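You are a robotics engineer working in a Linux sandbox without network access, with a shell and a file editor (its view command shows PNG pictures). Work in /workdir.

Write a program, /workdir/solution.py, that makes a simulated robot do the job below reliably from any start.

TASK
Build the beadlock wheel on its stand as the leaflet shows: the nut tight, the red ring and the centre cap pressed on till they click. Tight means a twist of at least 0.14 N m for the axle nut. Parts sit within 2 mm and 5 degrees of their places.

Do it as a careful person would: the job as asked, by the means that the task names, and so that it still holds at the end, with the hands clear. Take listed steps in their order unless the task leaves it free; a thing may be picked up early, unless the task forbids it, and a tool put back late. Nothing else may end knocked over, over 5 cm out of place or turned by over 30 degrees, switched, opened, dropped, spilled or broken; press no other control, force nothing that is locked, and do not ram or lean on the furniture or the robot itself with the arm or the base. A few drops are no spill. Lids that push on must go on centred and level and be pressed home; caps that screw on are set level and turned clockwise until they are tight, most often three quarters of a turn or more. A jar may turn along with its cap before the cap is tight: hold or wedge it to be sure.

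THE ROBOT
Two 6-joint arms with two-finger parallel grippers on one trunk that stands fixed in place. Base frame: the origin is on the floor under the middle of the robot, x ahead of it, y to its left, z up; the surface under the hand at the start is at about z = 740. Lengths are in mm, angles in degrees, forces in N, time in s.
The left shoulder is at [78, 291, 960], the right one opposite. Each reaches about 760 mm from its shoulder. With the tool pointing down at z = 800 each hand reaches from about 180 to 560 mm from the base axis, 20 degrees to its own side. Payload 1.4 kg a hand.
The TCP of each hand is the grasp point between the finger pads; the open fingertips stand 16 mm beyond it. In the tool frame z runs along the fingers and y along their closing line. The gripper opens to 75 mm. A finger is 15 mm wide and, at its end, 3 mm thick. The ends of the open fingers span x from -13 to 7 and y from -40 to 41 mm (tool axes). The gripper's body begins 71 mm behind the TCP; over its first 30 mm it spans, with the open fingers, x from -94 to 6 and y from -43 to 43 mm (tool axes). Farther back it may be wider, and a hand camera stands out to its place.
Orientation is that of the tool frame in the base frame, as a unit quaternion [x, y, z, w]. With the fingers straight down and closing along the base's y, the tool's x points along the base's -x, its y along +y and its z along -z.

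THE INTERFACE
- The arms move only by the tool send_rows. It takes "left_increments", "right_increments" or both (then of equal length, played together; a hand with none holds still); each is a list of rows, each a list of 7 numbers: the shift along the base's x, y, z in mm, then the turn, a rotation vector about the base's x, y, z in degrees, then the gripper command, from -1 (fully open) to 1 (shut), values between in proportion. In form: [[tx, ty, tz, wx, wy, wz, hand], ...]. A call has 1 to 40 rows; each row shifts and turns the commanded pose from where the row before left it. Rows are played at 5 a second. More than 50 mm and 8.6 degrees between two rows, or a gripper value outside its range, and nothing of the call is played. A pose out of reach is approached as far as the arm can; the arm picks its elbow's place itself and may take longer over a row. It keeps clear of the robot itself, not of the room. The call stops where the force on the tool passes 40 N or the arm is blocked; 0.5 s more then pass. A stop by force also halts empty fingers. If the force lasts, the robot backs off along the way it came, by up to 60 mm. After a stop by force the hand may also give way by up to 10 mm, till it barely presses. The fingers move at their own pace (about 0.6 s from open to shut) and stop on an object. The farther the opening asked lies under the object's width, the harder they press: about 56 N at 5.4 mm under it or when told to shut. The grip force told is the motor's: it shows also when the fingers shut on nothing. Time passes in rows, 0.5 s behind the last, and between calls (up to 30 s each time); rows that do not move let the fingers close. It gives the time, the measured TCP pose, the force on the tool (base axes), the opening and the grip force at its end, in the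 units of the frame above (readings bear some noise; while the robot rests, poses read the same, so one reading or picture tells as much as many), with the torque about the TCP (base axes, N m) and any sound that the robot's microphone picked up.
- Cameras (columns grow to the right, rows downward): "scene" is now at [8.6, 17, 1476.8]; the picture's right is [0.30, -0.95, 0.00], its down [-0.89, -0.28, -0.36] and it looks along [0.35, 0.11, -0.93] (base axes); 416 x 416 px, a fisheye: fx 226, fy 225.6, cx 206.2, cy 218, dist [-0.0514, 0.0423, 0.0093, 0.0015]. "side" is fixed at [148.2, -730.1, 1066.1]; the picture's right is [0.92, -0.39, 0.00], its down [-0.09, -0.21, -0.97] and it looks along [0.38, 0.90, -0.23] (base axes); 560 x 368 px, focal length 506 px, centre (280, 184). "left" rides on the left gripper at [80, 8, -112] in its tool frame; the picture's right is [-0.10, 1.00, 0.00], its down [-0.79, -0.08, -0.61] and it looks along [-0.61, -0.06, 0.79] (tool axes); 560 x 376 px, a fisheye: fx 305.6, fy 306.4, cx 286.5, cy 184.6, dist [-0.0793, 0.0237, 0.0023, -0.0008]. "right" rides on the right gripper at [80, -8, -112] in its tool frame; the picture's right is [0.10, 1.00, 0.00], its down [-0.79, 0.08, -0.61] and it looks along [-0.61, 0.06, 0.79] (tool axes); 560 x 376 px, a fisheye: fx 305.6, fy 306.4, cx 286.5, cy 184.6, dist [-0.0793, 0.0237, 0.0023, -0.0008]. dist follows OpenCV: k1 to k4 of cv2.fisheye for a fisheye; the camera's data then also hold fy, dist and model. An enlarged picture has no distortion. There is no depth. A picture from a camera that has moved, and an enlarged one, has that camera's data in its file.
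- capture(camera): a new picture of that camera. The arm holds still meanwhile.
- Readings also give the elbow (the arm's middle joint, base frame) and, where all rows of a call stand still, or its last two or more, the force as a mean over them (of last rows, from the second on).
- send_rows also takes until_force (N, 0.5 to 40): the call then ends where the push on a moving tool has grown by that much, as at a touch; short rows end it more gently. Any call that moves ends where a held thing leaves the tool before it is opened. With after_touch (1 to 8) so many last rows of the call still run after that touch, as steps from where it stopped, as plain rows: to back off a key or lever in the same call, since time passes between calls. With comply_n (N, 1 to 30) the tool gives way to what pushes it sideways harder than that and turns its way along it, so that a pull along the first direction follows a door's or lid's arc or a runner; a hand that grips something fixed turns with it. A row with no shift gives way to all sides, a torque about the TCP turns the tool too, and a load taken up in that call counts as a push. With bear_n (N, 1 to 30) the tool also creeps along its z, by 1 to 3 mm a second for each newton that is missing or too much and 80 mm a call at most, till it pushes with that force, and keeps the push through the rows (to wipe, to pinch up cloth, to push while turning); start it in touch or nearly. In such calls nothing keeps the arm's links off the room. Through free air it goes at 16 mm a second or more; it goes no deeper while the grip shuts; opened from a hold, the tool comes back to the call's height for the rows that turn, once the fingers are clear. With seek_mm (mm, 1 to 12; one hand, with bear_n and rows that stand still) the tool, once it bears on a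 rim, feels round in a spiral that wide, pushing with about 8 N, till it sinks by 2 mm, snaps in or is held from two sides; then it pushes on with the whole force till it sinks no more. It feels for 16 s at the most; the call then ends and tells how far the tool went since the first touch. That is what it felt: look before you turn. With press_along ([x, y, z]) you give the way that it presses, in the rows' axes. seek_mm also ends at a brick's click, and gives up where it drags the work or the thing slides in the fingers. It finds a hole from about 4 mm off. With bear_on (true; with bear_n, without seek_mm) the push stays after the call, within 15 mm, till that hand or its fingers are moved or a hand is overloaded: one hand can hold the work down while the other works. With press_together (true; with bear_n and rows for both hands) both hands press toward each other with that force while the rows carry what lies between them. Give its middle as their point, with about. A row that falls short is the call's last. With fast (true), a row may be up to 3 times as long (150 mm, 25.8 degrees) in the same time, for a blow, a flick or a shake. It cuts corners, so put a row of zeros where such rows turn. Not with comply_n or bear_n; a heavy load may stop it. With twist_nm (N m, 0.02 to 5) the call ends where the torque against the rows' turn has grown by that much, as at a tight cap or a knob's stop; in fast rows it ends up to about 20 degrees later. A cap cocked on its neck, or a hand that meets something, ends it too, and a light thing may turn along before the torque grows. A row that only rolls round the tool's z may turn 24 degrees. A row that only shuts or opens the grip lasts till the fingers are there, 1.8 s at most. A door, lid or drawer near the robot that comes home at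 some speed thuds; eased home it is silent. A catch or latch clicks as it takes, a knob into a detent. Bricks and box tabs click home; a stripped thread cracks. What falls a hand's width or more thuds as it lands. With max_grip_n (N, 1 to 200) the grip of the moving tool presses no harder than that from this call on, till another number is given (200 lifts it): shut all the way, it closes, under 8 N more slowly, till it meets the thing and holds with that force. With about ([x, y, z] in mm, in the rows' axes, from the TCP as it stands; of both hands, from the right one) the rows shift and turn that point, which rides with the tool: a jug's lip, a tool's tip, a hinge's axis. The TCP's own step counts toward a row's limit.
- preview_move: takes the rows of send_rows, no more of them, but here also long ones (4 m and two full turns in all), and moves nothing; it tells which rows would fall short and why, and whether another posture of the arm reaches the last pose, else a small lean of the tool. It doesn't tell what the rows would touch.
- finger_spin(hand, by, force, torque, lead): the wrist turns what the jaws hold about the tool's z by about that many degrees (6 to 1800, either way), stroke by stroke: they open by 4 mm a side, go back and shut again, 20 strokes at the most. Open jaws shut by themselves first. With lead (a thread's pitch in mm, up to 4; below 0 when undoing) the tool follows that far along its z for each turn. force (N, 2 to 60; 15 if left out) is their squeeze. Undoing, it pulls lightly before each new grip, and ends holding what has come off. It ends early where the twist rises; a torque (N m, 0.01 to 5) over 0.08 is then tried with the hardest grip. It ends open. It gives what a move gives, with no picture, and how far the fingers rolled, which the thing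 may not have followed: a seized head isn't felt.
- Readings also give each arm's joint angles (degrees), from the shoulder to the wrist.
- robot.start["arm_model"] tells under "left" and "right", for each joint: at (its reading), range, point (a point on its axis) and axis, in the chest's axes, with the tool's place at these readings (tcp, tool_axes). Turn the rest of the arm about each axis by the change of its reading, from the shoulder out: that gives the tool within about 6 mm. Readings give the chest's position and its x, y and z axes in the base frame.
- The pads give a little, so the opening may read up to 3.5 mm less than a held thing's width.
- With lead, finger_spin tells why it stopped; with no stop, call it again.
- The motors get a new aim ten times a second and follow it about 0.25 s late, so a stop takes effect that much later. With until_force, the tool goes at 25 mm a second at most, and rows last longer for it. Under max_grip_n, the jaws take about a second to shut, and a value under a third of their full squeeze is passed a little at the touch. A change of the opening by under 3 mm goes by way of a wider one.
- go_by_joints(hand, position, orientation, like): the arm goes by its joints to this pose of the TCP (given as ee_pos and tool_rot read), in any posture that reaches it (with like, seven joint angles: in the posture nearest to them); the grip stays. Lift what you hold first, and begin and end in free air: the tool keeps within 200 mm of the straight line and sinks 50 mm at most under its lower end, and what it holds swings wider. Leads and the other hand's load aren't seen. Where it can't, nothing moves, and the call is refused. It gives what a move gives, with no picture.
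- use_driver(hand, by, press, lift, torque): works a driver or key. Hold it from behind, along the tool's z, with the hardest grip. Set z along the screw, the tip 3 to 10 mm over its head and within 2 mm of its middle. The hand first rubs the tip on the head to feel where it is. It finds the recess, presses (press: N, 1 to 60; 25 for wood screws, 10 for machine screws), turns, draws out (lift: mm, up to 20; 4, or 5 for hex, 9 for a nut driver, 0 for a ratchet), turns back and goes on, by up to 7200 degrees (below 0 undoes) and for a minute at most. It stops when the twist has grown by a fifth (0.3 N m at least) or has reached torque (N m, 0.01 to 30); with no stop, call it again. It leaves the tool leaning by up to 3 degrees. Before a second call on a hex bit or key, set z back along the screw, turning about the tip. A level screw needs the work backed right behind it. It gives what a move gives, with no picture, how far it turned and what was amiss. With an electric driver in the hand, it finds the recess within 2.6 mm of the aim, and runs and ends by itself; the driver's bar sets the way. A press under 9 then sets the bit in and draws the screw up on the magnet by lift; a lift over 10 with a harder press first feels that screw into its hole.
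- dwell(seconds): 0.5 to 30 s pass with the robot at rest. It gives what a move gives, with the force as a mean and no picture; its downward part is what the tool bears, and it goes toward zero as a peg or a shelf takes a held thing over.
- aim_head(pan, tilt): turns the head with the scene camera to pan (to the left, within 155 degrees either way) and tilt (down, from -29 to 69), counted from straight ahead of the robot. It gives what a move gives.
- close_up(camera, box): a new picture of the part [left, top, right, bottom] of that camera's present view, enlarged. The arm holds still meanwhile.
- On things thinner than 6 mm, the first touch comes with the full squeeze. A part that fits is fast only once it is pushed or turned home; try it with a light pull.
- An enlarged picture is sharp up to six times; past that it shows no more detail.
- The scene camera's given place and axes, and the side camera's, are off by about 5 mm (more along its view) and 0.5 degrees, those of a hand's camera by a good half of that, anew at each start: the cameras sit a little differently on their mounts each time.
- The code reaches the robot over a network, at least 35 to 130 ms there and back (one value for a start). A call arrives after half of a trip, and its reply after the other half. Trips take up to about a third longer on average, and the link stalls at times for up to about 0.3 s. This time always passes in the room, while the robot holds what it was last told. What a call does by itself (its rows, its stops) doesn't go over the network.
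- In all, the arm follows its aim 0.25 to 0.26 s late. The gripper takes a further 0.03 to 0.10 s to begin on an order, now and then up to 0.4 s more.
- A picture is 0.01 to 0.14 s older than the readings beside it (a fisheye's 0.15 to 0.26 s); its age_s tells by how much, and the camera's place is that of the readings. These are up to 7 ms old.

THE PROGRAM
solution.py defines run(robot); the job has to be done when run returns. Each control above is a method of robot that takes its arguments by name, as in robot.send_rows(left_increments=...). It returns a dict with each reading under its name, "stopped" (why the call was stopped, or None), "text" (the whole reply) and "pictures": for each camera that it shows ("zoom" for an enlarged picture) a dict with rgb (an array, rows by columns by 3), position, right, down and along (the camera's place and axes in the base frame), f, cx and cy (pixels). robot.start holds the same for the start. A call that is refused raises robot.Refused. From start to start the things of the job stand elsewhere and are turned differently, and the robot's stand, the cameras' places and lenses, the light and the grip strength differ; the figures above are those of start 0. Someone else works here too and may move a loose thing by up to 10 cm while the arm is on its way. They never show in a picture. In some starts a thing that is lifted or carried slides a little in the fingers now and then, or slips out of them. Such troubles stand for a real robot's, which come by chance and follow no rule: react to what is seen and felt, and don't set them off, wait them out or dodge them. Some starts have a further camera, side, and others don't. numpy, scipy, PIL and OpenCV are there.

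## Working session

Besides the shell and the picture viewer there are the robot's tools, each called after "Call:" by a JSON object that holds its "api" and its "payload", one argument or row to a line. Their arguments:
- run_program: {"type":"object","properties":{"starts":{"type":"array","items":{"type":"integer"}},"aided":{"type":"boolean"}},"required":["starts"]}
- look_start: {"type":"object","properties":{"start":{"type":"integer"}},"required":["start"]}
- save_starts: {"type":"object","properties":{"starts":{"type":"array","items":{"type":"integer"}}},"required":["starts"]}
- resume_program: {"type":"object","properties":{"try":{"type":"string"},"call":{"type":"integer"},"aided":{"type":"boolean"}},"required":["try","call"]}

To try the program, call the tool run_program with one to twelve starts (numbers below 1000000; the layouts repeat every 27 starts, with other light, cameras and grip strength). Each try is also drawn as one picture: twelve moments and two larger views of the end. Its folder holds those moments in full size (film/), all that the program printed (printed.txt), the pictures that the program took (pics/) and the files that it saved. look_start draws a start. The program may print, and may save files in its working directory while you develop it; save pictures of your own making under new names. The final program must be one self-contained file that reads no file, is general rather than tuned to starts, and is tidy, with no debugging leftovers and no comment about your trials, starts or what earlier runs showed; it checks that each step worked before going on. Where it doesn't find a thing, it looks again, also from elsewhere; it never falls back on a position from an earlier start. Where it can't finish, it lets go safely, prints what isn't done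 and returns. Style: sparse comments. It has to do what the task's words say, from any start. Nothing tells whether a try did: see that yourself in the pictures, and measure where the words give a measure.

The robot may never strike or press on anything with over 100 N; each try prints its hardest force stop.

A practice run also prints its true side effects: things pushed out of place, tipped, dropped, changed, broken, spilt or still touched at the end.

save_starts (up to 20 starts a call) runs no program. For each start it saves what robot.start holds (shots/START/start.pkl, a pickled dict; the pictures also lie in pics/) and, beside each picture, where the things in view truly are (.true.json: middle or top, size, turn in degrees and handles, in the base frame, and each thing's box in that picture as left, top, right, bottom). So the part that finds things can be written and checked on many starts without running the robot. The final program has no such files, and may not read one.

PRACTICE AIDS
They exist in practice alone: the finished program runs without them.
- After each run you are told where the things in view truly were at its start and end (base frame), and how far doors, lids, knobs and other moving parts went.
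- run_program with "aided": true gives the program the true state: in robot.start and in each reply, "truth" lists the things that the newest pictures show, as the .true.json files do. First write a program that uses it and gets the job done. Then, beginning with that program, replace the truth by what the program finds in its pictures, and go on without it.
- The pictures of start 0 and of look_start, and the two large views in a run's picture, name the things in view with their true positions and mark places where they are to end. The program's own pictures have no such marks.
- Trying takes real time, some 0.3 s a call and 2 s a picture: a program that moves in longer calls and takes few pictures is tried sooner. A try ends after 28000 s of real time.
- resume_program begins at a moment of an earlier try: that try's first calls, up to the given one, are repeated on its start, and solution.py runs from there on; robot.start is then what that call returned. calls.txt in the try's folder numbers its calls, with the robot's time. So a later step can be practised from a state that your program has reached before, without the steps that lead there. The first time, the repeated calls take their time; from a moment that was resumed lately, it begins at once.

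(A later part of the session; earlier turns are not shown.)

```bash
cd /workdir && cat arm.py plan.py
```

```text
class Trouble(Exception):
    pass


class Slipped(Trouble):
    pass


class Calibration:
    """Where the tool truly is at given joint readings: a Kalman filter on joint offsets, sag and a local rest."""

    DOUBT = np.r_[[2.0] * 6, 0, 0.6, 0.6, 2, 1.5, 0.8, 7, 7, 6, 0.5, 0.5, 0.5, [0.8] * 3, [0.35] * 3, [1.0] * 3, [0.2] * 3]

    def __init__(self, kin):
        self.kin, self.x, self.P = kin, np.zeros(30), np.diag(self.DOUBT ** 2)
        self.last = None

    def nearness(self, tool):
        return 0.0 if self.last is None else np.exp(-np.linalg.norm(self.last.to(tool) * [1, 1, 1, 3, 3, 3]) / 250)

    def weights(self, q):
        tool, pts, axes = self.kin.forward(q)
        return tool, (np.cross((pts[3] + tool.p) / 2 - pts, -UP) * axes).sum(1) / 300, pts, axes

    def tool(self, q):
        told, load, _, _ = self.weights(q)
        tool = self.kin.forward(q + self.x[:6] + self.x[6:12] * load)[0]
        tool = tool.turned(self.x[15:18], np.array([400, 0, TABLE])).shifted(self.x[12:15])
        return (tool @ Pose(self.x[18:21], turn(self.x[21:24]))).plus(self.x[24:] * self.nearness(told))

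    def joints(self, goal, q):
        aim = goal
        for _ in range(6):
            q = self.kin.inverse(aim.plus(self.tool(q).to(self.kin.forward(q)[0])) if aim is goal else aim, q)
            if q is None:
                return None
            miss = self.tool(q).to(goal)
            if np.abs(miss).max() < 0.04:
                break
            aim = self.kin.forward(q)[0].plus(miss)
        return q

    def slopes(self, q, point):
        tool, load, pts, axes = self.weights(q)

        def spin(ways, centres):
            return np.c_[np.radians(np.cross(ways, point - centres)), ways].T

        def slide(ways):
            return np.c_[ways, np.zeros((3, 3))].T

        eye, joints = np.eye(3), spin(axes, pts)
        return np.hstack([joints, joints * load, slide(eye), spin(eye, np.array([400, 0, TABLE])),
                          slide(tool.R.T), spin(tool.R.T, tool.p), slide(eye), spin(eye, tool.p)])

    def come_to(self, q):
        told = self.kin.forward(q)[0]
        keep = np.r_[np.ones(24), np.full(6, 0.7 * self.nearness(told))]
        self.x, self.last = self.x * keep, told
        self.P = self.P * np.outer(keep, keep) + np.diag((1 - keep ** 2) * self.DOUBT ** 2)

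    def spread(self, q, point):
        J = self.slopes(q, point)
        return J @ self.P @ J.T

    def learn(self, q, mount, seen, noise, gate=45):
        J = self.slopes(q, seen.p)
        S = J @ self.P @ J.T + noise
        gain, before = self.P @ J.T @ np.linalg.inv(S), self.x
        miss = (self.tool(q) @ mount).to(seen)
        if miss @ np.linalg.solve(S, miss) > gate:
            return False
        for _ in range(3):
            self.x = before + gain @ ((self.tool(q) @ mount).to(seen) + J @ (self.x - before))
        self.P = self.P - gain @ J @ self.P
        return True


class Arm:
    """One arm, steered in joint space so that the lag that friction leaves in each joint can be made up for."""

    LAG = np.array([[-0.25, -1.55, -0.8, -0.7, -0.45, -0.45], [0.25, 1.2, 0.55, 0.55, 0.45, 0.45]])
    STIFFNESS = np.array([80, 80, 80, 40, 10, 10])

    def __init__(self, robot, side):
        start = robot.start
        self.robot, self.side, self.sign = robot, side, 1 if side == "left" else -1
        self.kin = Kinematics(start["arm_model"][side], np.array(start["chest position"], float))
        self.cal = Calibration(self.kin)
        self.read(start)
        self.sent, self.aim = self.told, self.q.copy()
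        self.lens = Cam(start["pictures"][side])
        self.nominal = self.mount = self.told.inv() @ self.lens.pose
        self.grip, self.holding, self.taken, self.heard = -1.0, [], None, []

    def read(self, reply):
        s = self.side
        self.reply, self.gap = reply, reply[s + "_finger_gap"]
        self.force, self.torque = np.array(reply[s + "_contact_force"]), np.array(reply[s + "_torque"])
        self.told = Pose(reply[s + "_ee_pos"], Rot.from_quat(reply[s + "_tool_rot"]).as_matrix())
        q = np.array(reply[s + "_joint angles"], float)[[0, 1, 3, 4, 5, 6]]
        tool, pts, axes = self.kin.forward(q)
        weight = np.repeat([1 / 0.12, 1 / 0.08], 3)
        J = np.c_[np.radians(np.cross(axes, tool.p - pts)), axes].T * weight[:, None]
        self.q = q + np.linalg.solve(J.T @ J + np.eye(6) / 0.05 ** 2, J.T @ (tool.to(self.told) * weight))

    @property
    def tool(self):
        return self.cal.tool(self.q)

    def bearing(self, point):
        return np.degrees(np.arctan2(point[1] - self.kin.pts[0, 1], point[0] - self.kin.pts[0, 0]))

    def joints(self, goal, q=None):
        q = self.cal.joints(goal, self.q if q is None else q)
        if q is None:
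            raise Trouble("a pose is out of the %s arm's reach" % self.side)
        return q

    def send(self, aims, hold=1, **options):
        """Plays joint aims as rows. Gives why they ended early, if they did."""
        rows, pose = [], self.sent
        for aim in aims:
            step = pose.to(self.kin.forward(aim)[0])
            n = int(np.ceil(max(np.linalg.norm(step[:3]) / 48, np.linalg.norm(step[3:]) / 8.4, 1)))
            rows += [[*map(float, step / n), self.grip]] * n
            pose = pose.plus(step)
        rows += [[0.0] * 6 + [self.grip]] * hold
        for i in range(0, len(rows), 40):
            self.read(self.robot.send_rows(**{self.side + "_increments": rows[i:i + 40]}, **options))
            self.heard += [line for line in self.reply["text"].splitlines() if "sound" in line or "click" in line or "crack" in line]
            why = self.reply["stopped"] or next((k for k in self.reply if "reach" in k), None)
            if why:
                note("STOPPED", why)
                self.sent, self.aim = self.told, self.q.copy()
                if "left the tool" in why:
                    raise Slipped("the part slipped out of the %s hand" % self.side)
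                return why
        self.sent, self.aim = pose, aims[-1] if len(aims) else self.aim
        return None

    def leads(self, path):
        """Aims that carry each joint along a path against its friction."""
        aims, mark, lag = [], self.q, self.LAG.mean(0)
        for q in path:
            moves = np.abs(q - mark) > 0.12
            lag = np.where(moves, np.where(q > mark, self.LAG[1], self.LAG[0]), lag)
            mark = np.where(moves, q, mark)
            aims.append(q + lag)
        return aims

    def give(self, force, torque=(0, 0, 0)):
        """How far the aims must lie off the joints for the tool to bear with a force and a torque."""
        tool, pts, axes = self.kin.forward(self.q)
        return np.degrees((np.cross(axes, tool.p - pts) @ force / 1000 + axes @ torque) / self.STIFFNESS)

    def line(self, goal, step=20.0, start=None, q=None):
        """Joint angles along the straight way to a pose, slowing toward its end."""
        start, path = start or self.tool, []
        way = start.to(goal)
        n = int(np.ceil(1.3 * max(np.linalg.norm(way[:3]) / step, np.linalg.norm(way[3:]) / 6, 0.5)))
        for t in np.arange(1, n + 1) / n:
            q = self.joints(start.plus(way * (t + 0.3 * np.sin(np.pi * t) * t)), q)
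            path.append(q)
        return path

    def move(self, goal, step=20.0, hold=1):
        return self.send(self.leads(self.line(goal, step)), hold)

    def rise(self, by, step=20.0, hold=1):
        return self.move(self.tool.shifted(UP * by), step, hold)

    def dive(self, goal, height, press=0.0):
        """Comes down on a pose from a height above it, always from the same side, so that each dive errs alike."""
        aside = turn([0, 0, self.bearing(goal.p)])[:, 1] * 3
        top = goal.shifted(UP * height + aside)
        path = self.line(top, 12)
        n = int(np.ceil(height / 4))
        for i in range(1, n + 1):
            path.append(self.joints(goal.shifted(UP * height * (1 - i / n) + aside * max(0, 1 - i / 2)), path[-1]))
        aims = self.leads(path)
        return self.send(aims + [aims[-1] + self.give(-UP * press)] * (press > 0), 2)

    def swing(self, q_end, hold=1):
        """Goes by the joints, never lower than the straight way."""
        a, b = self.kin.forward(self.q)[0], self.kin.forward(q_end)[0]
        n = int(np.ceil(1.3 * max(np.linalg.norm(b.p - a.p) / 35, np.abs(q_end - self.q).max() / 6, 1)))
        path = []
        for t in np.arange(1, n + 1) / n:
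            t += 0.3 * np.sin(np.pi * t) * t
            q = self.q + t * (q_end - self.q)
            pose = self.kin.forward(q)[0]
            sag = a.p[2] + t * (b.p[2] - a.p[2]) - pose.p[2]
            raised = self.kin.inverse(pose.shifted(UP * sag), q) if sag > 1 else q
            path.append(q if raised is None else raised)
        return self.send(self.leads(path), hold)

    def press(self, force, rows=3):
        """Bears straight down from where the tool stands."""
        end = self.q + self.LAG.mean(0) + self.give(-UP * force) + np.sign(self.give(-UP)) * np.ptp(self.LAG, axis=0) * [0, 0.5, 0.3, 0, 0, 0]
        return self.send([self.aim + (end - self.aim) * t for t in np.arange(1, rows + 1) / rows], 2)

    def relax(self):
        return self.send([self.q + self.LAG.mean(0)])

    def open_to(self, gap, hold=2, **options):
        self.grip = float(np.clip(1 - gap / 37.6, -1, 1))
        self.send([], hold, **options)


TRAVEL = TABLE + 135
SHOULDER_PLATE = np.array([164.0, 435, 868])


class Pinch:
    """A grip across a part: its width there, the opening before it, the heights of the fingertips and of the contact."""

    def __init__(self, width, opening, low, bite, feel=False):
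        self.width, self.opening, self.low, self.bite, self.feel = width, opening, low, bite, feel
        self.leans, self.mounting = {0: 0.8, 10: 0.5, 20: 1.5, 30: 4, 40: 6, 50: 9, -20: 5, -30: 7}, (0, 10, 20, 30)

    def tool(self, foot, heading, lean):
        edge = [(x, 0, z) for z, x, _, _ in FINGER[:5]] + [(x, 0, z) for z, _, x, _ in FINGER[4::-1]]
        pad = np.array(edge) @ tool_axes(0, lean).T
        level = pad[:, 2].min() + self.bite - self.low
        cuts = [a[0] + (b - a)[0] * (level - a[2]) / (b - a)[2] for a, b in zip(pad, np.roll(pad, 1, 0)) if (a[2] < level) != (b[2] < level)]
        middle = min(np.mean(cuts), min(cuts) + 9)
        return Pose(foot, turn([0, 0, heading])) @ Pose([-middle, 0, self.bite - level], tool_axes(0, lean))

    def gap(self, lean):
        return self.width


class WallPinch:
    """A slanting grip on the tyre's wall: one finger on the bore's edge, the other off the table under the shoulder."""

    opening, low, feel = 58, 0, True
    leans = mounting = {45: 0, -45: 0, 40: 1, -40: 1}

    def gap(self, lean):
        return 43

    def tool(self, foot, heading, lean):
        c, s = np.cos(np.radians(lean)), abs(np.sin(np.radians(lean)))
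        r, z = np.array([55.5, 2.5 * s]) + self.opening / 2 * np.array([-c, s]) + 15.5 * np.array([s, c])
        return Pose(foot, turn([0, 0, heading])) @ Pose([-3.5, -np.sign(lean) * r, z], turn([lean, 0, 0]) @ tool_axes(0, 0))


def hand_points(gap):
    """Points on the fingers, and on the gripper's body, wrist, camera and line of sight, in the tool's frame."""
    fingers = [(x, s * (gap / 2 + y), z) for z, x0, x1, t in FINGER for x in np.linspace(x0, x1, 4) for y in (0, t) for s in (-1, 1)]
    body = [(x, y * wide, z) for x in np.linspace(-94, 10, 6) for y in np.linspace(-1, 1, 5) for wide, z in ((44, -71), (66, -101))]
    wrist = [(-45 + 42 * np.cos(a), 42 * np.sin(a), z) for a in np.arange(8) * np.pi / 4 for z in (-130, -170, -210)]
    lens = [(80, 0, -112) + turn([0, -38, 0]) @ c for c in itertools.product((-15, 0, 15), (-23, 0, 23), (-28, 4))]
    boom = [(x, 0, -100 - x / 3) for x in (25, 45, 65)]
    sight = [(80 * t, 0, -112 * t) for t in (0.7, 0.8, 0.9)]
    return np.array(fingers, float), np.array(body + wrist + lens + boom + sight, float)


class Room:
    """What the hands must keep off."""

    def __init__(self):
        self.stand, self.places, self.built = None, {}, []

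    def stacked(self):
        return [(AXLE, self.stand)] + [(shape, self.stand @ at) for shape, at in self.built]

    def may_hold(self, shape, point):
        """Whether a part could stand at a point: between the table's edge and the leaflet, and off the other things."""
        taken = [(self.stand.p, 55)] + [(pose.p, other.radius) for other, pose in self.places.items() if other is not shape]
        return -212 < self.stand.local(point)[0] < 165 and all(
            np.linalg.norm((point - p)[:2]) > r + min(shape.radius, 25) - 6 for p, r in taken)

    def distance(self, pts, without=()):
        x, y, z = pts.T
        found = [np.max([x, np.abs(y), z] - SHOULDER_PLATE[:, None], axis=0)]
        on_stand = np.abs(self.stand.local(pts))
        found.append(np.max(on_stand - [55, 62, 12], axis=1))
        bodies = [(pose.p, shape.radius, shape.height) for shape, pose in self.places.items() if shape not in without]
        for p, r, h in bodies + [(self.stand.p, 4, 78)] * (AXLE not in without):
            found.append(np.maximum(np.hypot(*(pts - p).T[:2]) - r, z - p[2] - h))
        return np.min(found, axis=0)

    def free_spots(self, shape, arm):
        """Places on the mat where a part can be put down, handiest first."""
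        spots = self.stand.at([(x, y, 0) for x in range(-150, 51, 25) for y in range(-175, 176, 25)])
        room = self.distance(spots + 5 * UP, (shape,)) - shape.radius
        cost = np.abs(np.linalg.norm((spots - arm.kin.pts[0])[:, :2], axis=1) - 420) - 3 * np.minimum(room, 50)
        return [spots[i] for i in np.argsort(cost) if room[i] > 22 and spots[i, 0] > 275]

    def clearance(self, tool, gap, without=()):
        fingers, body = (tool.at(pts) for pts in hand_points(gap))
        return min(self.distance(fingers, without).min() + 3, self.distance(body).min() - 4, body[:, 2].min() - TABLE - 4)


def posture(arm, tool):
    """Joint angles for a pose, and a cost that grows as they near their limits."""
    out = tool.p[:2] - arm.kin.pts[0, :2]
    if np.linalg.norm(out) > 740:
        return None, np.inf
    bearing = np.degrees(np.arctan2(out[1], out[0]))
    seed = arm.kin.q0 + [0, 10, 0, 0, 0, 0]
    here = arm.kin.forward(seed)[0].p[:2] - arm.kin.pts[0, :2]
    seed[0] += (bearing - np.degrees(np.arctan2(here[1], here[0]))) * arm.kin.axes[0, 2]
    seed[5] = 0
    q = arm.cal.joints(tool, seed)
    if q is None:
        return None, np.inf
    margin = np.minimum(q - arm.kin.lim[:, 0], arm.kin.lim[:, 1] - q)
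    return (q, np.exp(-margin / [10, 10, 14, 6, 10, 14]).sum() * 6) if margin.min() > 3 else (None, np.inf)


def aloft(tool):
    return tool.shifted(UP * max(TRAVEL - tool.p[2], 0))


def pose_cost(arm, room, tool, gap, without):
    """How awkward it is to come down on a pose from the travelling height."""
    q, cost = posture(arm, tool)
    if q is None:
        return np.inf
    free = min(room.clearance(pose, gap, without) for pose in (tool, aloft(tool)))
    return np.inf if free < 2 else max(cost, posture(arm, aloft(tool))[1]) + 15 * np.exp(-free / 5)


def sixths(angle):
    return (angle + 30) % 60 - 30


def best_landing(arm, room, held, gap, foot, yaw=None):
    """The cost and the yaw of the best way to set a held part upright on a spot; `yaw` is asked up to sixths of a turn."""
    ahead = (Pose([0, 0, 0], tool_axes(arm.bearing(foot), 0)) @ held).yaw
    yaws = ahead + np.arange(-120, 121, 20) if yaw is None else ahead + sixths(yaw - ahead) + np.arange(-120, 121, 60)
    best = (np.inf, None)
    for y in sorted(yaws, key=lambda y: abs(y - ahead)):
        if abs(y - ahead) / 60 < best[0]:
            tool = Pose(foot, turn([0, 0, y])) @ held.inv()
            best = min(best, (abs(y - ahead) / 60 + pose_cost(arm, room, tool, gap, (AXLE,)), y), key=lambda b: b[0])
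    return best


def grips(arms, shape, leans, place):
    """The ways to take a part, cheapest first by their lean and twist: cost, arm, heading and lean."""
    ways = []
    for arm, (lean, cost) in itertools.product(arms, leans.items()):
        bearing = arm.bearing(place.p)
        twists = sixths(place.yaw - bearing) + np.arange(-120, 121, 60) if shape is HUB else np.arange(-120, 121, 15)
        ways += [(cost + abs(twist) / 60, arm, bearing + twist, lean) for twist in twists]
    return sorted(ways, key=lambda way: way[0])


def best_grip(arms, room, shape, grip, leans, place, onward):
    """The best way to take a part; onward(arm, held) is the cost of what follows."""
    best = (np.inf, None, None, None)
    for cost, arm, heading, lean in grips(arms, shape, {lean: grip.leans[lean] for lean in leans}, place):
        if cost >= best[0]:
            break
        tool = grip.tool(place.p, heading, lean)
        cost += pose_cost(arm, room, tool, grip.opening, (shape,))
        if cost < best[0]:
            best = min(best, (cost + onward(arm, tool.inv() @ place), arm, heading, lean), key=lambda b: b[0])
    return best
```

```bash
cd /workdir && cat job.py dev.py ehelp.py e10.py
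```

```text
class Step:
    """A part, the grip on it, and its foot's heights over the table: at first touch, when let go, and when home."""

    def __init__(self, shape, grip, mouth, let_go, seat):
        self.shape, self.grip, self.mouth, self.let_go, self.seat = shape, grip, mouth, let_go, seat
        self.name = NAMES[shape]


STEPS = [Step(HUB, Pinch(14, 32, 17, 27), 73, 25.5, 25.5),
         Step(BACK, Pinch(56, 72, 0, 2, feel=True), 50, 17.5, 17.5),
         Step(TYRE, WallPinch(), 29.5, 19.5, 19.5),
         Step(BRASS, Pinch(50.7, 66, 17, 21.5), 59.5, 47, 28.5),
         Step(FRONT, Pinch(43.4, 49, 21, 23, feel=True), 54.5, 43.5, 43.5),
         Step(NUT, Pinch(20, 36, 5.5, 9), 73, 67.5, 61.5),
         Step(RING, Pinch(58, 72, 0, 2.5, feel=True), 67.5, 64, 64),
         Step(CAP, Pinch(19, 36, 3, 6), 78.5, 73, 73)]
PECKS = [(0, 0), (0, 0), (1.2, 0), (-1.2, 0), (0, 1.2), (0, -1.2), (2.4, 0), (-2.4, 0)]


class Job:
    def __init__(self, robot):
        self.robot, self.room = robot, Room()
        self.eyes = Eyes(robot, self.room)
        self.arms = [Arm(robot, "left"), Arm(robot, "right")]
        self.working, self.seen_stand, self.hex_yaw = None, None, None

    def park(self, arm):
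        if arm.tool.p[2] < TRAVEL - 10:
            arm.move(aloft(arm.tool), hold=0)
        arm.swing(arm.joints(Pose([215, 340 * arm.sign, 990], tool_axes(14 * arm.sign, 0))))

    def travel(self, arm, goal):
        way = arm.tool.to(goal)
        if np.linalg.norm(way[:2]) > 25 or np.linalg.norm(way[3:]) > 12:
            q = posture(arm, aloft(goal))[0]
            if q is None:
                raise Trouble("a pose is out of the %s arm's reach" % arm.side)
            if arm.tool.p[2] < TRAVEL - 10:
                arm.move(aloft(arm.tool), hold=0)
            if arm.swing(q, 0):
                raise Trouble("the %s arm was stopped on its way" % arm.side)
        arm.move(goal, hold=2)

    def use(self, arm):
        """Clears the table for an arm and, the first time, finds how its hand and camera truly stand."""
        if self.working not in (None, arm):
            self.park(self.working)
        self.working, stand = arm, self.room.stand.p
        for back, aside in ((0, 0), (60, 0), (30, 25), (30, -25)):
            if arm in self.eyes.anchored:
                return
            out = np.r_[(stand - arm.kin.pts[0])[:2], 0]
            point = stand - unit(out) * (max(np.linalg.norm(out) - 500, 0) + back) + 140 * UP
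            arm.open_to(75, 0)
            self.travel(arm, Pose(point, tool_axes(arm.bearing(stand) + aside, 20)))
            if self.eyes.fit_fingers(arm):
                self.eyes.anchor(arm)
        if arm not in self.eyes.anchored:
            raise Trouble("the %s hand's camera did not find the stand" % arm.side)

    def landing(self, arm, step, held):
        yaw = self.hex_yaw if step.shape in (BACK, FRONT) else None
        return best_landing(arm, self.room, held, step.grip.opening, self.room.stand.at([0, 0, step.let_go]), yaw)

    def plan(self, step):
        """The arm, heading and lean to take a part with, and a spot to shift it to if that grip can't mount it."""
        room, shape, grip = self.room, step.shape, step.grip

        def direct(place):
            return best_grip(self.arms, room, shape, grip, grip.mounting, place,
                             lambda arm, held: self.landing(arm, step, held)[0] + 0.7 * (arm is not self.working))

        cost, *way = direct(room.places[shape])
        note("plan", cost, way[0] and way[0].side, way[1:])
        if cost < 14:
            return (*way, None)
        for arm in sorted(self.arms, key=lambda arm: np.linalg.norm(arm.kin.pts[0] - room.places[shape].p)):
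            for spot in room.free_spots(shape, arm)[:12:2]:
                shifted, *first = best_grip([arm], room, shape, grip, grip.leans, room.places[shape],
                                            lambda arm, held: best_landing(arm, room, held, grip.opening, spot)[0])
                if shifted < np.inf and direct(Pose(spot))[0] < min(cost, 14):
                    note("relay", shifted, arm.side, first[1:], spot)
                    return (*first, spot)
        if cost == np.inf:
            raise Trouble("neither arm can take the " + step.name)
        return (*way, None)

    def sight(self, arm, shape, reach):
        """Looks at a part from where the hand stands. Tells whether it lies within `reach` of its known place."""
        self.eyes.fix(arm)
        place = self.eyes.locate(arm, shape, self.room.places[shape], reach)
        if place is None:
            self.find(shape, self.room.places[shape].p)
        else:
            self.room.places[shape] = place
        return place is not None

    def viewpoint(self, point):
        """An arm and a pose from which its camera looks down on a point of the table."""
        ways = []
        for arm, (lean, ahead) in itertools.product(self.arms, {10: 55, 0: 25, 20: 90, 30: 140, -20: -30}.items()):
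            heading = arm.bearing(point)
            tool = Pose(point + turn([0, 0, heading]) @ [-ahead, 0, 150], tool_axes(heading, lean))
            ways.append((pose_cost(arm, self.room, tool, 75, ()) + abs(lean - 5) / 10 + 3 * (arm is not self.working), arm, tool))
        cost, arm, tool = min(ways, key=lambda way: way[0])
        return (arm, tool) if cost < np.inf else (None, None)

    def find(self, shape, near):
        """Searches the table for a part with the hand cameras, nearest places first."""
        room = self.room
        room.places.pop(shape, None)
        points = room.stand.at([(x, y, 0) for x in (-170, -40, 90) for y in range(-260, 261, 130)])
        points = [near * [1, 1, 0] + TABLE * UP] + sorted(points, key=lambda point: np.linalg.norm(point - near))
        while points:
            first, *points = points
            arm, tool = self.viewpoint(first)
            if arm is None:
                continue
            self.use(arm)
            arm.open_to(75, 0)
            self.travel(arm, tool)
            self.eyes.fix(arm)
            for point in [first] + [point for point in points if self.eyes.sees(arm, point)]:
                place = self.eyes.look_round(arm, shape, point)
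                if place is not None:
                    room.places[shape] = place
                    return
            points = [point for point in points if not self.eyes.sees(arm, point)]
        raise Trouble("the %s is nowhere to be seen" % NAMES[shape])

    def fetch(self, step):
        """Takes a part in a grip that can mount it, and gives the arm."""
        shape, grip, seen_by = step.shape, step.grip, None
        for _ in range(10):
            arm, heading, lean, spot = self.plan(step)
            self.use(arm)
            arm.open_to(grip.opening, 0)
            self.travel(arm, grip.tool(self.room.places[shape].p, heading, lean).shifted(UP * (62 - grip.low)))
            if arm is not seen_by:
                seen_by = arm if self.sight(arm, shape, 20) else None
                continue
            seen_by = None
            if self.grasp(arm, step, heading, lean):
                if spot is None:
                    return arm
                self.set_down(arm, step, spot)
        raise Trouble("the %s could not be taken" % step.name)

    def grasp(self, arm, step, heading, lean):
        room, shape, grip = self.room, step.shape, step.grip
        above, bias = shape.height - grip.low + 8, np.zeros(3)
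        goal = grip.tool(room.places[shape].p, heading, lean)
        for _ in range(4):
            aimed = goal.shifted(UP * above)
            arm.dive(aimed.shifted(bias), 14)
            if not self.sight(arm, shape, 6):
                return False
            if shape is HUB:
                heading += sixths(room.places[shape].yaw - heading)
            goal = grip.tool(room.places[shape].p, heading, lean)
            bias += arm.tool.to(aimed)[:3]
            note("above", arm.tool.to(goal.shifted(UP * above)))
            if np.linalg.norm(arm.tool.to(goal.shifted(UP * above))[:3]) < 2.5:
                break
        arm.dive(goal.shifted(bias), above + 14, 1.5 * grip.feel)
        note("down", arm.tool.to(goal), arm.force)
        arm.relax()
        arm.open_to(0, 4)
        note("gap", arm.gap, grip.gap(lean), arm.tool.to(goal), arm.force)
        if abs(arm.gap + 1 - grip.gap(lean)) > (4 if shape is TYRE else 2.5):
            arm.open_to(grip.opening, 4)
            return False
        self.eyes.in_grip(arm, shape, room.places[shape])
        self.last_place = room.places.pop(shape)
        arm.rise(40, hold=2)
        middle = (arm.tool @ arm.taken).at([0, 0, shape.height / 2])
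        self.eyes.in_hand(self.eyes.snap(arm, middle, 2 * min(shape.radius, 40) + 50), arm, settled=False)
        return True

    def let_go(self, arm, step):
        arm.relax()
        arm.holding = []
        arm.open_to(min(arm.gap + 1 + min(12, step.grip.opening - arm.gap), 75), 4)
        arm.move(arm.tool.shifted(-25 * arm.tool.R[:, 2] if step.shape is TYRE else 12 * UP), 4, 0)
        arm.move(aloft(arm.tool).shifted(-UP * 15), 15, 2)

    def set_down(self, arm, step, spot):
        held = arm.holding[0][1]
        cost, yaw = best_landing(arm, self.room, held, step.grip.opening, spot)
        if cost == np.inf:
            raise Trouble("the %s can't be put down" % step.name)
        place = Pose(spot, turn([0, 0, yaw]))
        self.travel(arm, (place @ held.inv()).shifted(UP * 15))
        self.eyes.fix(arm)
        arm.move((place @ held.inv()).shifted(-UP), 4)
        arm.press(3)
        now = arm.tool @ held
        self.room.places[step.shape] = Pose([*now.p[:2], TABLE], turn([0, 0, now.yaw]))
        self.let_go(arm, step)

    def look(self, arm):
        """Looks at the stand, and gives the pose of the held part over it."""
        self.seen_stand = self.eyes.at_stand(arm) or self.room.stand
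        return self.seen_stand.inv() @ arm.tool @ arm.holding[0][1] if arm.holding else None

    def over(self, arm, yaw, point):
        return Pose(self.seen_stand.at(point), turn([0, 0, yaw])) @ arm.holding[0][1].inv()

    def line_up(self, arm, yaw, point, bias):
        """Dives to a point till the part is seen to arrive there. Gives the shift of the aim that this takes."""
        for _ in range(5):
            aimed = self.over(arm, yaw, point)
            arm.dive(aimed.shifted(bias), 14)
            seen = self.look(arm)
            bias = bias + arm.tool.to(aimed)[:3]
            note(" rehearse", seen.p - point, seen.tilt)
            if np.linalg.norm((seen.p - point)[:2]) < 0.7 and seen.tilt < 2.5:
                break
        return bias

    def enter(self, arm, step):
        """Brings the held part down past the point where it first meets the stack."""
        cost, yaw = self.landing(arm, step, arm.holding[0][1])
        if cost == np.inf:
            raise Trouble("the %s can't be mounted from this grip" % step.name)
        self.seen_stand, bias = self.room.stand, np.zeros(3)
        self.travel(arm, self.over(arm, yaw, [0, 0, 92]))
        self.look(arm)
        outward = self.room.stand.R.T @ turn([0, 0, arm.bearing(self.room.stand.p)])
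        for peck in PECKS:
            point = outward @ [*peck, step.mouth + 4]
            bias = self.line_up(arm, yaw, point, bias)
            arm.dive(self.over(arm, yaw, point - 7 * UP).shifted(bias), 21, 1.5)
            seen = self.look(arm)
            note(" try", seen.p, seen.tilt, arm.force, arm.heard)
            if seen.p[2] < step.mouth - 1.5 and step.mouth - step.let_go < 8:
                return yaw, bias
            if step.mouth - 6 < seen.p[2] < step.mouth - 1.5:
                arm.move(self.over(arm, yaw, [0, 0, step.mouth - 9]).shifted(bias), 3, 2)
                seen = self.look(arm)
                note(" deeper", seen.p, seen.tilt, arm.force, arm.heard)
            if seen.p[2] <= step.mouth - 6:
                return yaw, bias
            if step.shape is not TYRE and 1.2 < abs(seen.p[2] - step.mouth) < 6:
                self.eyes.felt_at(arm, step.mouth - seen.p[2])
        raise Trouble("the %s would not go on" % step.name)

    def mount(self, arm, step):
        yaw, bias = self.enter(arm, step)
        arm.move(self.over(arm, yaw, [0, 0, step.let_go]).shifted(bias), 5)
        note("lowered", arm.force)
        if step.let_go == step.seat:
            arm.press(5)
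            note("pressed", self.look(arm).p, arm.force)
        self.let_go(arm, step)
        return yaw

    def inspect(self, arm, step, yaw):
        """The pose of a part on the stack, and how well it is seen there."""
        room, shape = self.room, step.shape
        room.built.append((shape, Pose([0, 0, step.seat], turn([0, 0, yaw - room.stand.yaw]))))
        self.look(arm)
        room.built.pop()
        home = Pose(self.seen_stand.at([0, 0, step.seat]), turn([0, 0, yaw]))
        pic = self.eyes.snap(arm, home.at([0, 0, shape.height - 5]), 110)
        stack = [(part, self.seen_stand @ room.stand.inv() @ pose) for part, pose in room.stacked()]
        pose, score = refine(pic, shape, home, [0.3, 0.3, 4, 0.5, 0.5, 10], stack, widths=COARSE_TO_FINE)
        note("placed", self.seen_stand.local(pose.p), pose.yaw - yaw, pose.tilt, score)
        show("placed", pic, [(shape, pose)], stack)
        room.built.append((shape, Pose([0, 0, step.seat], turn([0, 0, pose.yaw - room.stand.yaw]))))
        if shape in (HUB, BRASS):
            others = [body for body in room.stacked() if body[0] is not HUB]
            hub = best_yaw(pic, HUB, self.seen_stand @ room.built[0][1], others)
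            hub, score = refine(pic, HUB, hub, [0.5, 0.5, 1, 0.3, 0.3, 5], others)
            self.hex_yaw = hub.yaw
            note("hub", self.seen_stand.local(hub.p), hub.yaw, score)

PARTS={v:k for k,v in NAMES.items()}
np.set_printoptions(suppress=True,precision=2,linewidth=200)
def note(*a):
    with open('log.txt','a') as f: print(*[round(float(x),2) if isinstance(x,(float,np.floating)) else x for x in a],file=f)
log=note
def show(name,pic,items,others=(),size=560):
    im=(255*(pic.rgb/255.)**.6).astype(np.uint8)
    for s,p in items:
        for q in pic.visible(s,p,others)[1]: cv2.circle(im,(int(q[0]*16),int(q[1]*16)),10,(0,255,0),-1,cv2.LINE_AA,4)
    show.n=getattr(show,'n',0)+1
    cv2.imwrite('%02d_%s.png'%(show.n,name),im[:,:,::-1])
def cheat(robot,room,eyes):
    s=int(np.argmin(np.linalg.norm(np.array(LEFT)-robot.start['left_ee_pos'],axis=1)))
    for k,(x,y,a) in LAY[s].items():
        if k=='STAND': room.stand=Pose([x,y,TABLE],turn([0,0,a+90]))
        else: room.places[globals()[k]]=Pose([x,y,TABLE],turn([0,0,a]))
    eyes.mat=Pose(room.stand.p,room.stand.R)

def side(robot,name='side'):
    pass

def dump(pic,arm,eyes):
    import pickle
    def P(p): return None if p is None else (p.p,p.R)
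    N={v:k for k,v in PARTS.items()};r=eyes.room
    with open('dump.pkl','ab') as f: pickle.dump(dict(pose=P(arm.tool@pic.mount),mount=P(pic.mount),gap=arm.gap,side=arm.side,q=arm.q,t=arm.reply['time'],mat=P(eyes.mat),stand=P(r.stand),
      places={N[s]:P(p) for s,p in r.places.items()},built=[(N[s],P(p)) for s,p in r.built],holding=[(N[s],P(p)) for s,p in arm.holding],f=pic.f[0],c=pic.c),f)

def peek(job,z=55,h=47):
    robot=job.robot
    if not hasattr(peek,'cam'):
        try: peek.cam=Cam(robot.capture(camera='side')['pictures']['side'])
        except Exception: return
    u,v=peek.cam.pixels(job.room.stand.at([0,0,z]));im=robot.close_up(camera='side',box=[int(u-h),int(v-h),int(u+h),int(v+h)])['pictures']['zoom']['rgb']
    show.n=getattr(show,'n',0)+1;cv2.imwrite('%02d_side.png'%show.n,(255*(im[:,:,::-1]/255.)**.6).astype(np.uint8))
def begin(robot):
    job=Job(robot);cheat(robot,job.room,job.eyes)
    for a in job.arms: job.park(a)
    return job
def do(job,step):
    note('=====',step.name,job.arms[0].reply['time'])
    a=job.fetch(step);y=job.mount(a,step);job.inspect(a,step,y);return a

def tyre_tests(job):
    room,eyes=job.room,job.eyes;a=job.arms[0];job.use(a);step=STEPS[2]
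    g=WallPinch()
    for cant,side,up in [(45,0,0),(45,2.5,0),(45,-2,0),(45,0,2.5),(40,0,0),(40,2.5,0),(40,-2,0),(40,0,2.5),(35,0,0),(35,2.5,0),(35,-2,0),(45,0,0),(40,0,0)]:
        P=room.places[TYRE];h=a.bearing(P.p)+20
        a.open_to(58,0);job.travel(a,g.tool(P.p,h,-cant).shifted(UP*52));job.sight(a,TYRE,25);P=room.places[TYRE]
        T=g.tool(P.p,h,-cant);ax=unit((T.p-P.p)*[1,1,0]);T=T.shifted(ax*side+UP*up)
        a.dive(T.shifted(UP*52),14);eyes.fix(a);bias=a.tool.to(T.shifted(UP*52))[:3];a.dive(T.shifted(bias),66,1.5*(up==0));e=a.tool.to(T)[:3];F=a.force;a.relax();a.open_to(0,4);g1=a.gap;e2=a.tool.to(T)[:3]
        try:
            a.holding=[(TYRE,a.tool.inv()@P)];a.taken=a.holding[0][1];del room.places[TYRE];T2=a.tool
            a.rise(30,hold=2);a.send([],20);sc=eyes.in_hand(eyes.snap(a,(a.tool@a.taken).at([0,0,22]),130),a,settled=False);t=(a.tool@a.holding[0][1]).tilt;g2=a.gap
            a.move(T2.shifted(3*ax),6);a.press(8);g3=a.gap;a.relax()
            note('TYRE',cant,side,up,'err',e@ax,e[2],F[2],'gap',g1,g2,g3,'moved',e2,'tilt',t,sc,a.taken.to(a.holding[0][1])[:3])
        except Slipped: note('TYRE',cant,side,'slipped',g1)
        room.places[TYRE]=P;job.let_go(a,step)
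def spin(job,a,yaw):
    room=job.room;held=a.holding[0][1];S=job.seen_stand;robot=job.robot
    def at(y,z): return Pose(S.at([0,0,z]),turn([0,0,y]))@held.inv()
    ok=[d for d in range(-90,91,10) if posture(a,at(yaw+d,63))[1]<3];hi,lo=yaw+min(max(ok),60),yaw+max(min(ok),-60);note('range',lo-yaw,hi-yaw)
    z=job.look(a).p[2];now=yaw
    def arc(y0,y1,z,step):
        n=int(abs(y1-y0)/step)+1;q=None;path=[]
        for y in np.linspace(y0,y1,n+1)[1:]: q=a.joints(at(y,z),q);path.append(q)
        return path
    def nutz():
        job.look(a);pic=job.eyes.snap(a,S.at([0,0,z+10]),60)
        p,sc=refine(pic,NUT,Pose(job.seen_stand.at([0,0,z])),[.4,.4,2,.5,.5,0],room.stacked(),widths=COARSE_TO_FINE);show('nut',pic,[(NUT,p)],room.stacked());return job.seen_stand.local(p.p),sc
    tight=0
    for k in range(30):
        path=arc(now,lo,z,6);g=a.give(-UP*2.5)
        why=a.send([q+g for q in a.leads(path)],0,max_grip_n=14)
        note('stroke',k,why,'lag',a.aim-g-a.q,'F',a.force,'T',a.torque,'gap',a.gap,a.heard,'pos',(S.inv()@a.tool@held).p)
        if abs((a.aim-g-a.q)[5])>1.3: tight+=1
        a.relax();a.holding=[];a.open_to(28,2)
        a.send(a.leads(arc(lo,hi,z,8)),2);now=hi
        p,sc=nutz();S=job.seen_stand;z=p[2] if sc>.3 else z;note('  nut',p,sc,'hand',(S.inv()@a.tool@held).p-[0,0,z])
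        if tight>=2: break
        a.move(at(hi,z));a.open_to(0,5,max_grip_n=14)
    a.move(at(hi,z));a.open_to(0,5,max_grip_n=200);a.relax();q0=a.q.copy();aim=a.aim.copy()
    for T in np.arange(.1,.95,.1):
        a.send([aim+a.give(0*UP,-UP*T)],3);note('twist',T,'dq',a.q-q0,'T',a.torque,a.gap,a.heard)
        if a.heard: break
    a.relax();a.open_to(30,3);a.rise(30)
def run(robot):
    job=begin(robot)
    if job.room.stand.p[1]>150: return tyre_tests(job)
    for step in STEPS[:5]: do(job,step)
    step=STEPS[5];note('===== nut');a=job.fetch(step);y,bias=job.enter(a,step)
    a.press(5);note('press',job.look(a).p,a.force,a.heard);a.relax()
    spin(job,a,y);job.room.built.append((NUT,Pose([0,0,61.5])));peek(job)
    for step in STEPS[6:]:
        note('=====',step.name);a=job.fetch(step);a.heard=[];step.let_go=step.mouth-3
        yaw=job.landing(a,step,a.holding[0][1])[1];job.seen_stand=job.room.stand;job.travel(a,job.over(a,yaw,[0,0,92]));job.look(a)
        bias=job.line_up(a,yaw,np.array([0,0,step.mouth+5]),np.zeros(3));a.dive(job.over(a,yaw,[0,0,step.mouth-3]).shifted(bias),22,1.5)
        for F in (2,5,9,13,18,23,28,33):
            a.press(F);s=job.look(a);note('press',F,s.p,s.tilt,a.force,a.heard)
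            if a.heard: note(a.reply['text']);break
        job.let_go(a,step);job.inspect(a,step,yaw);peek(job)
```

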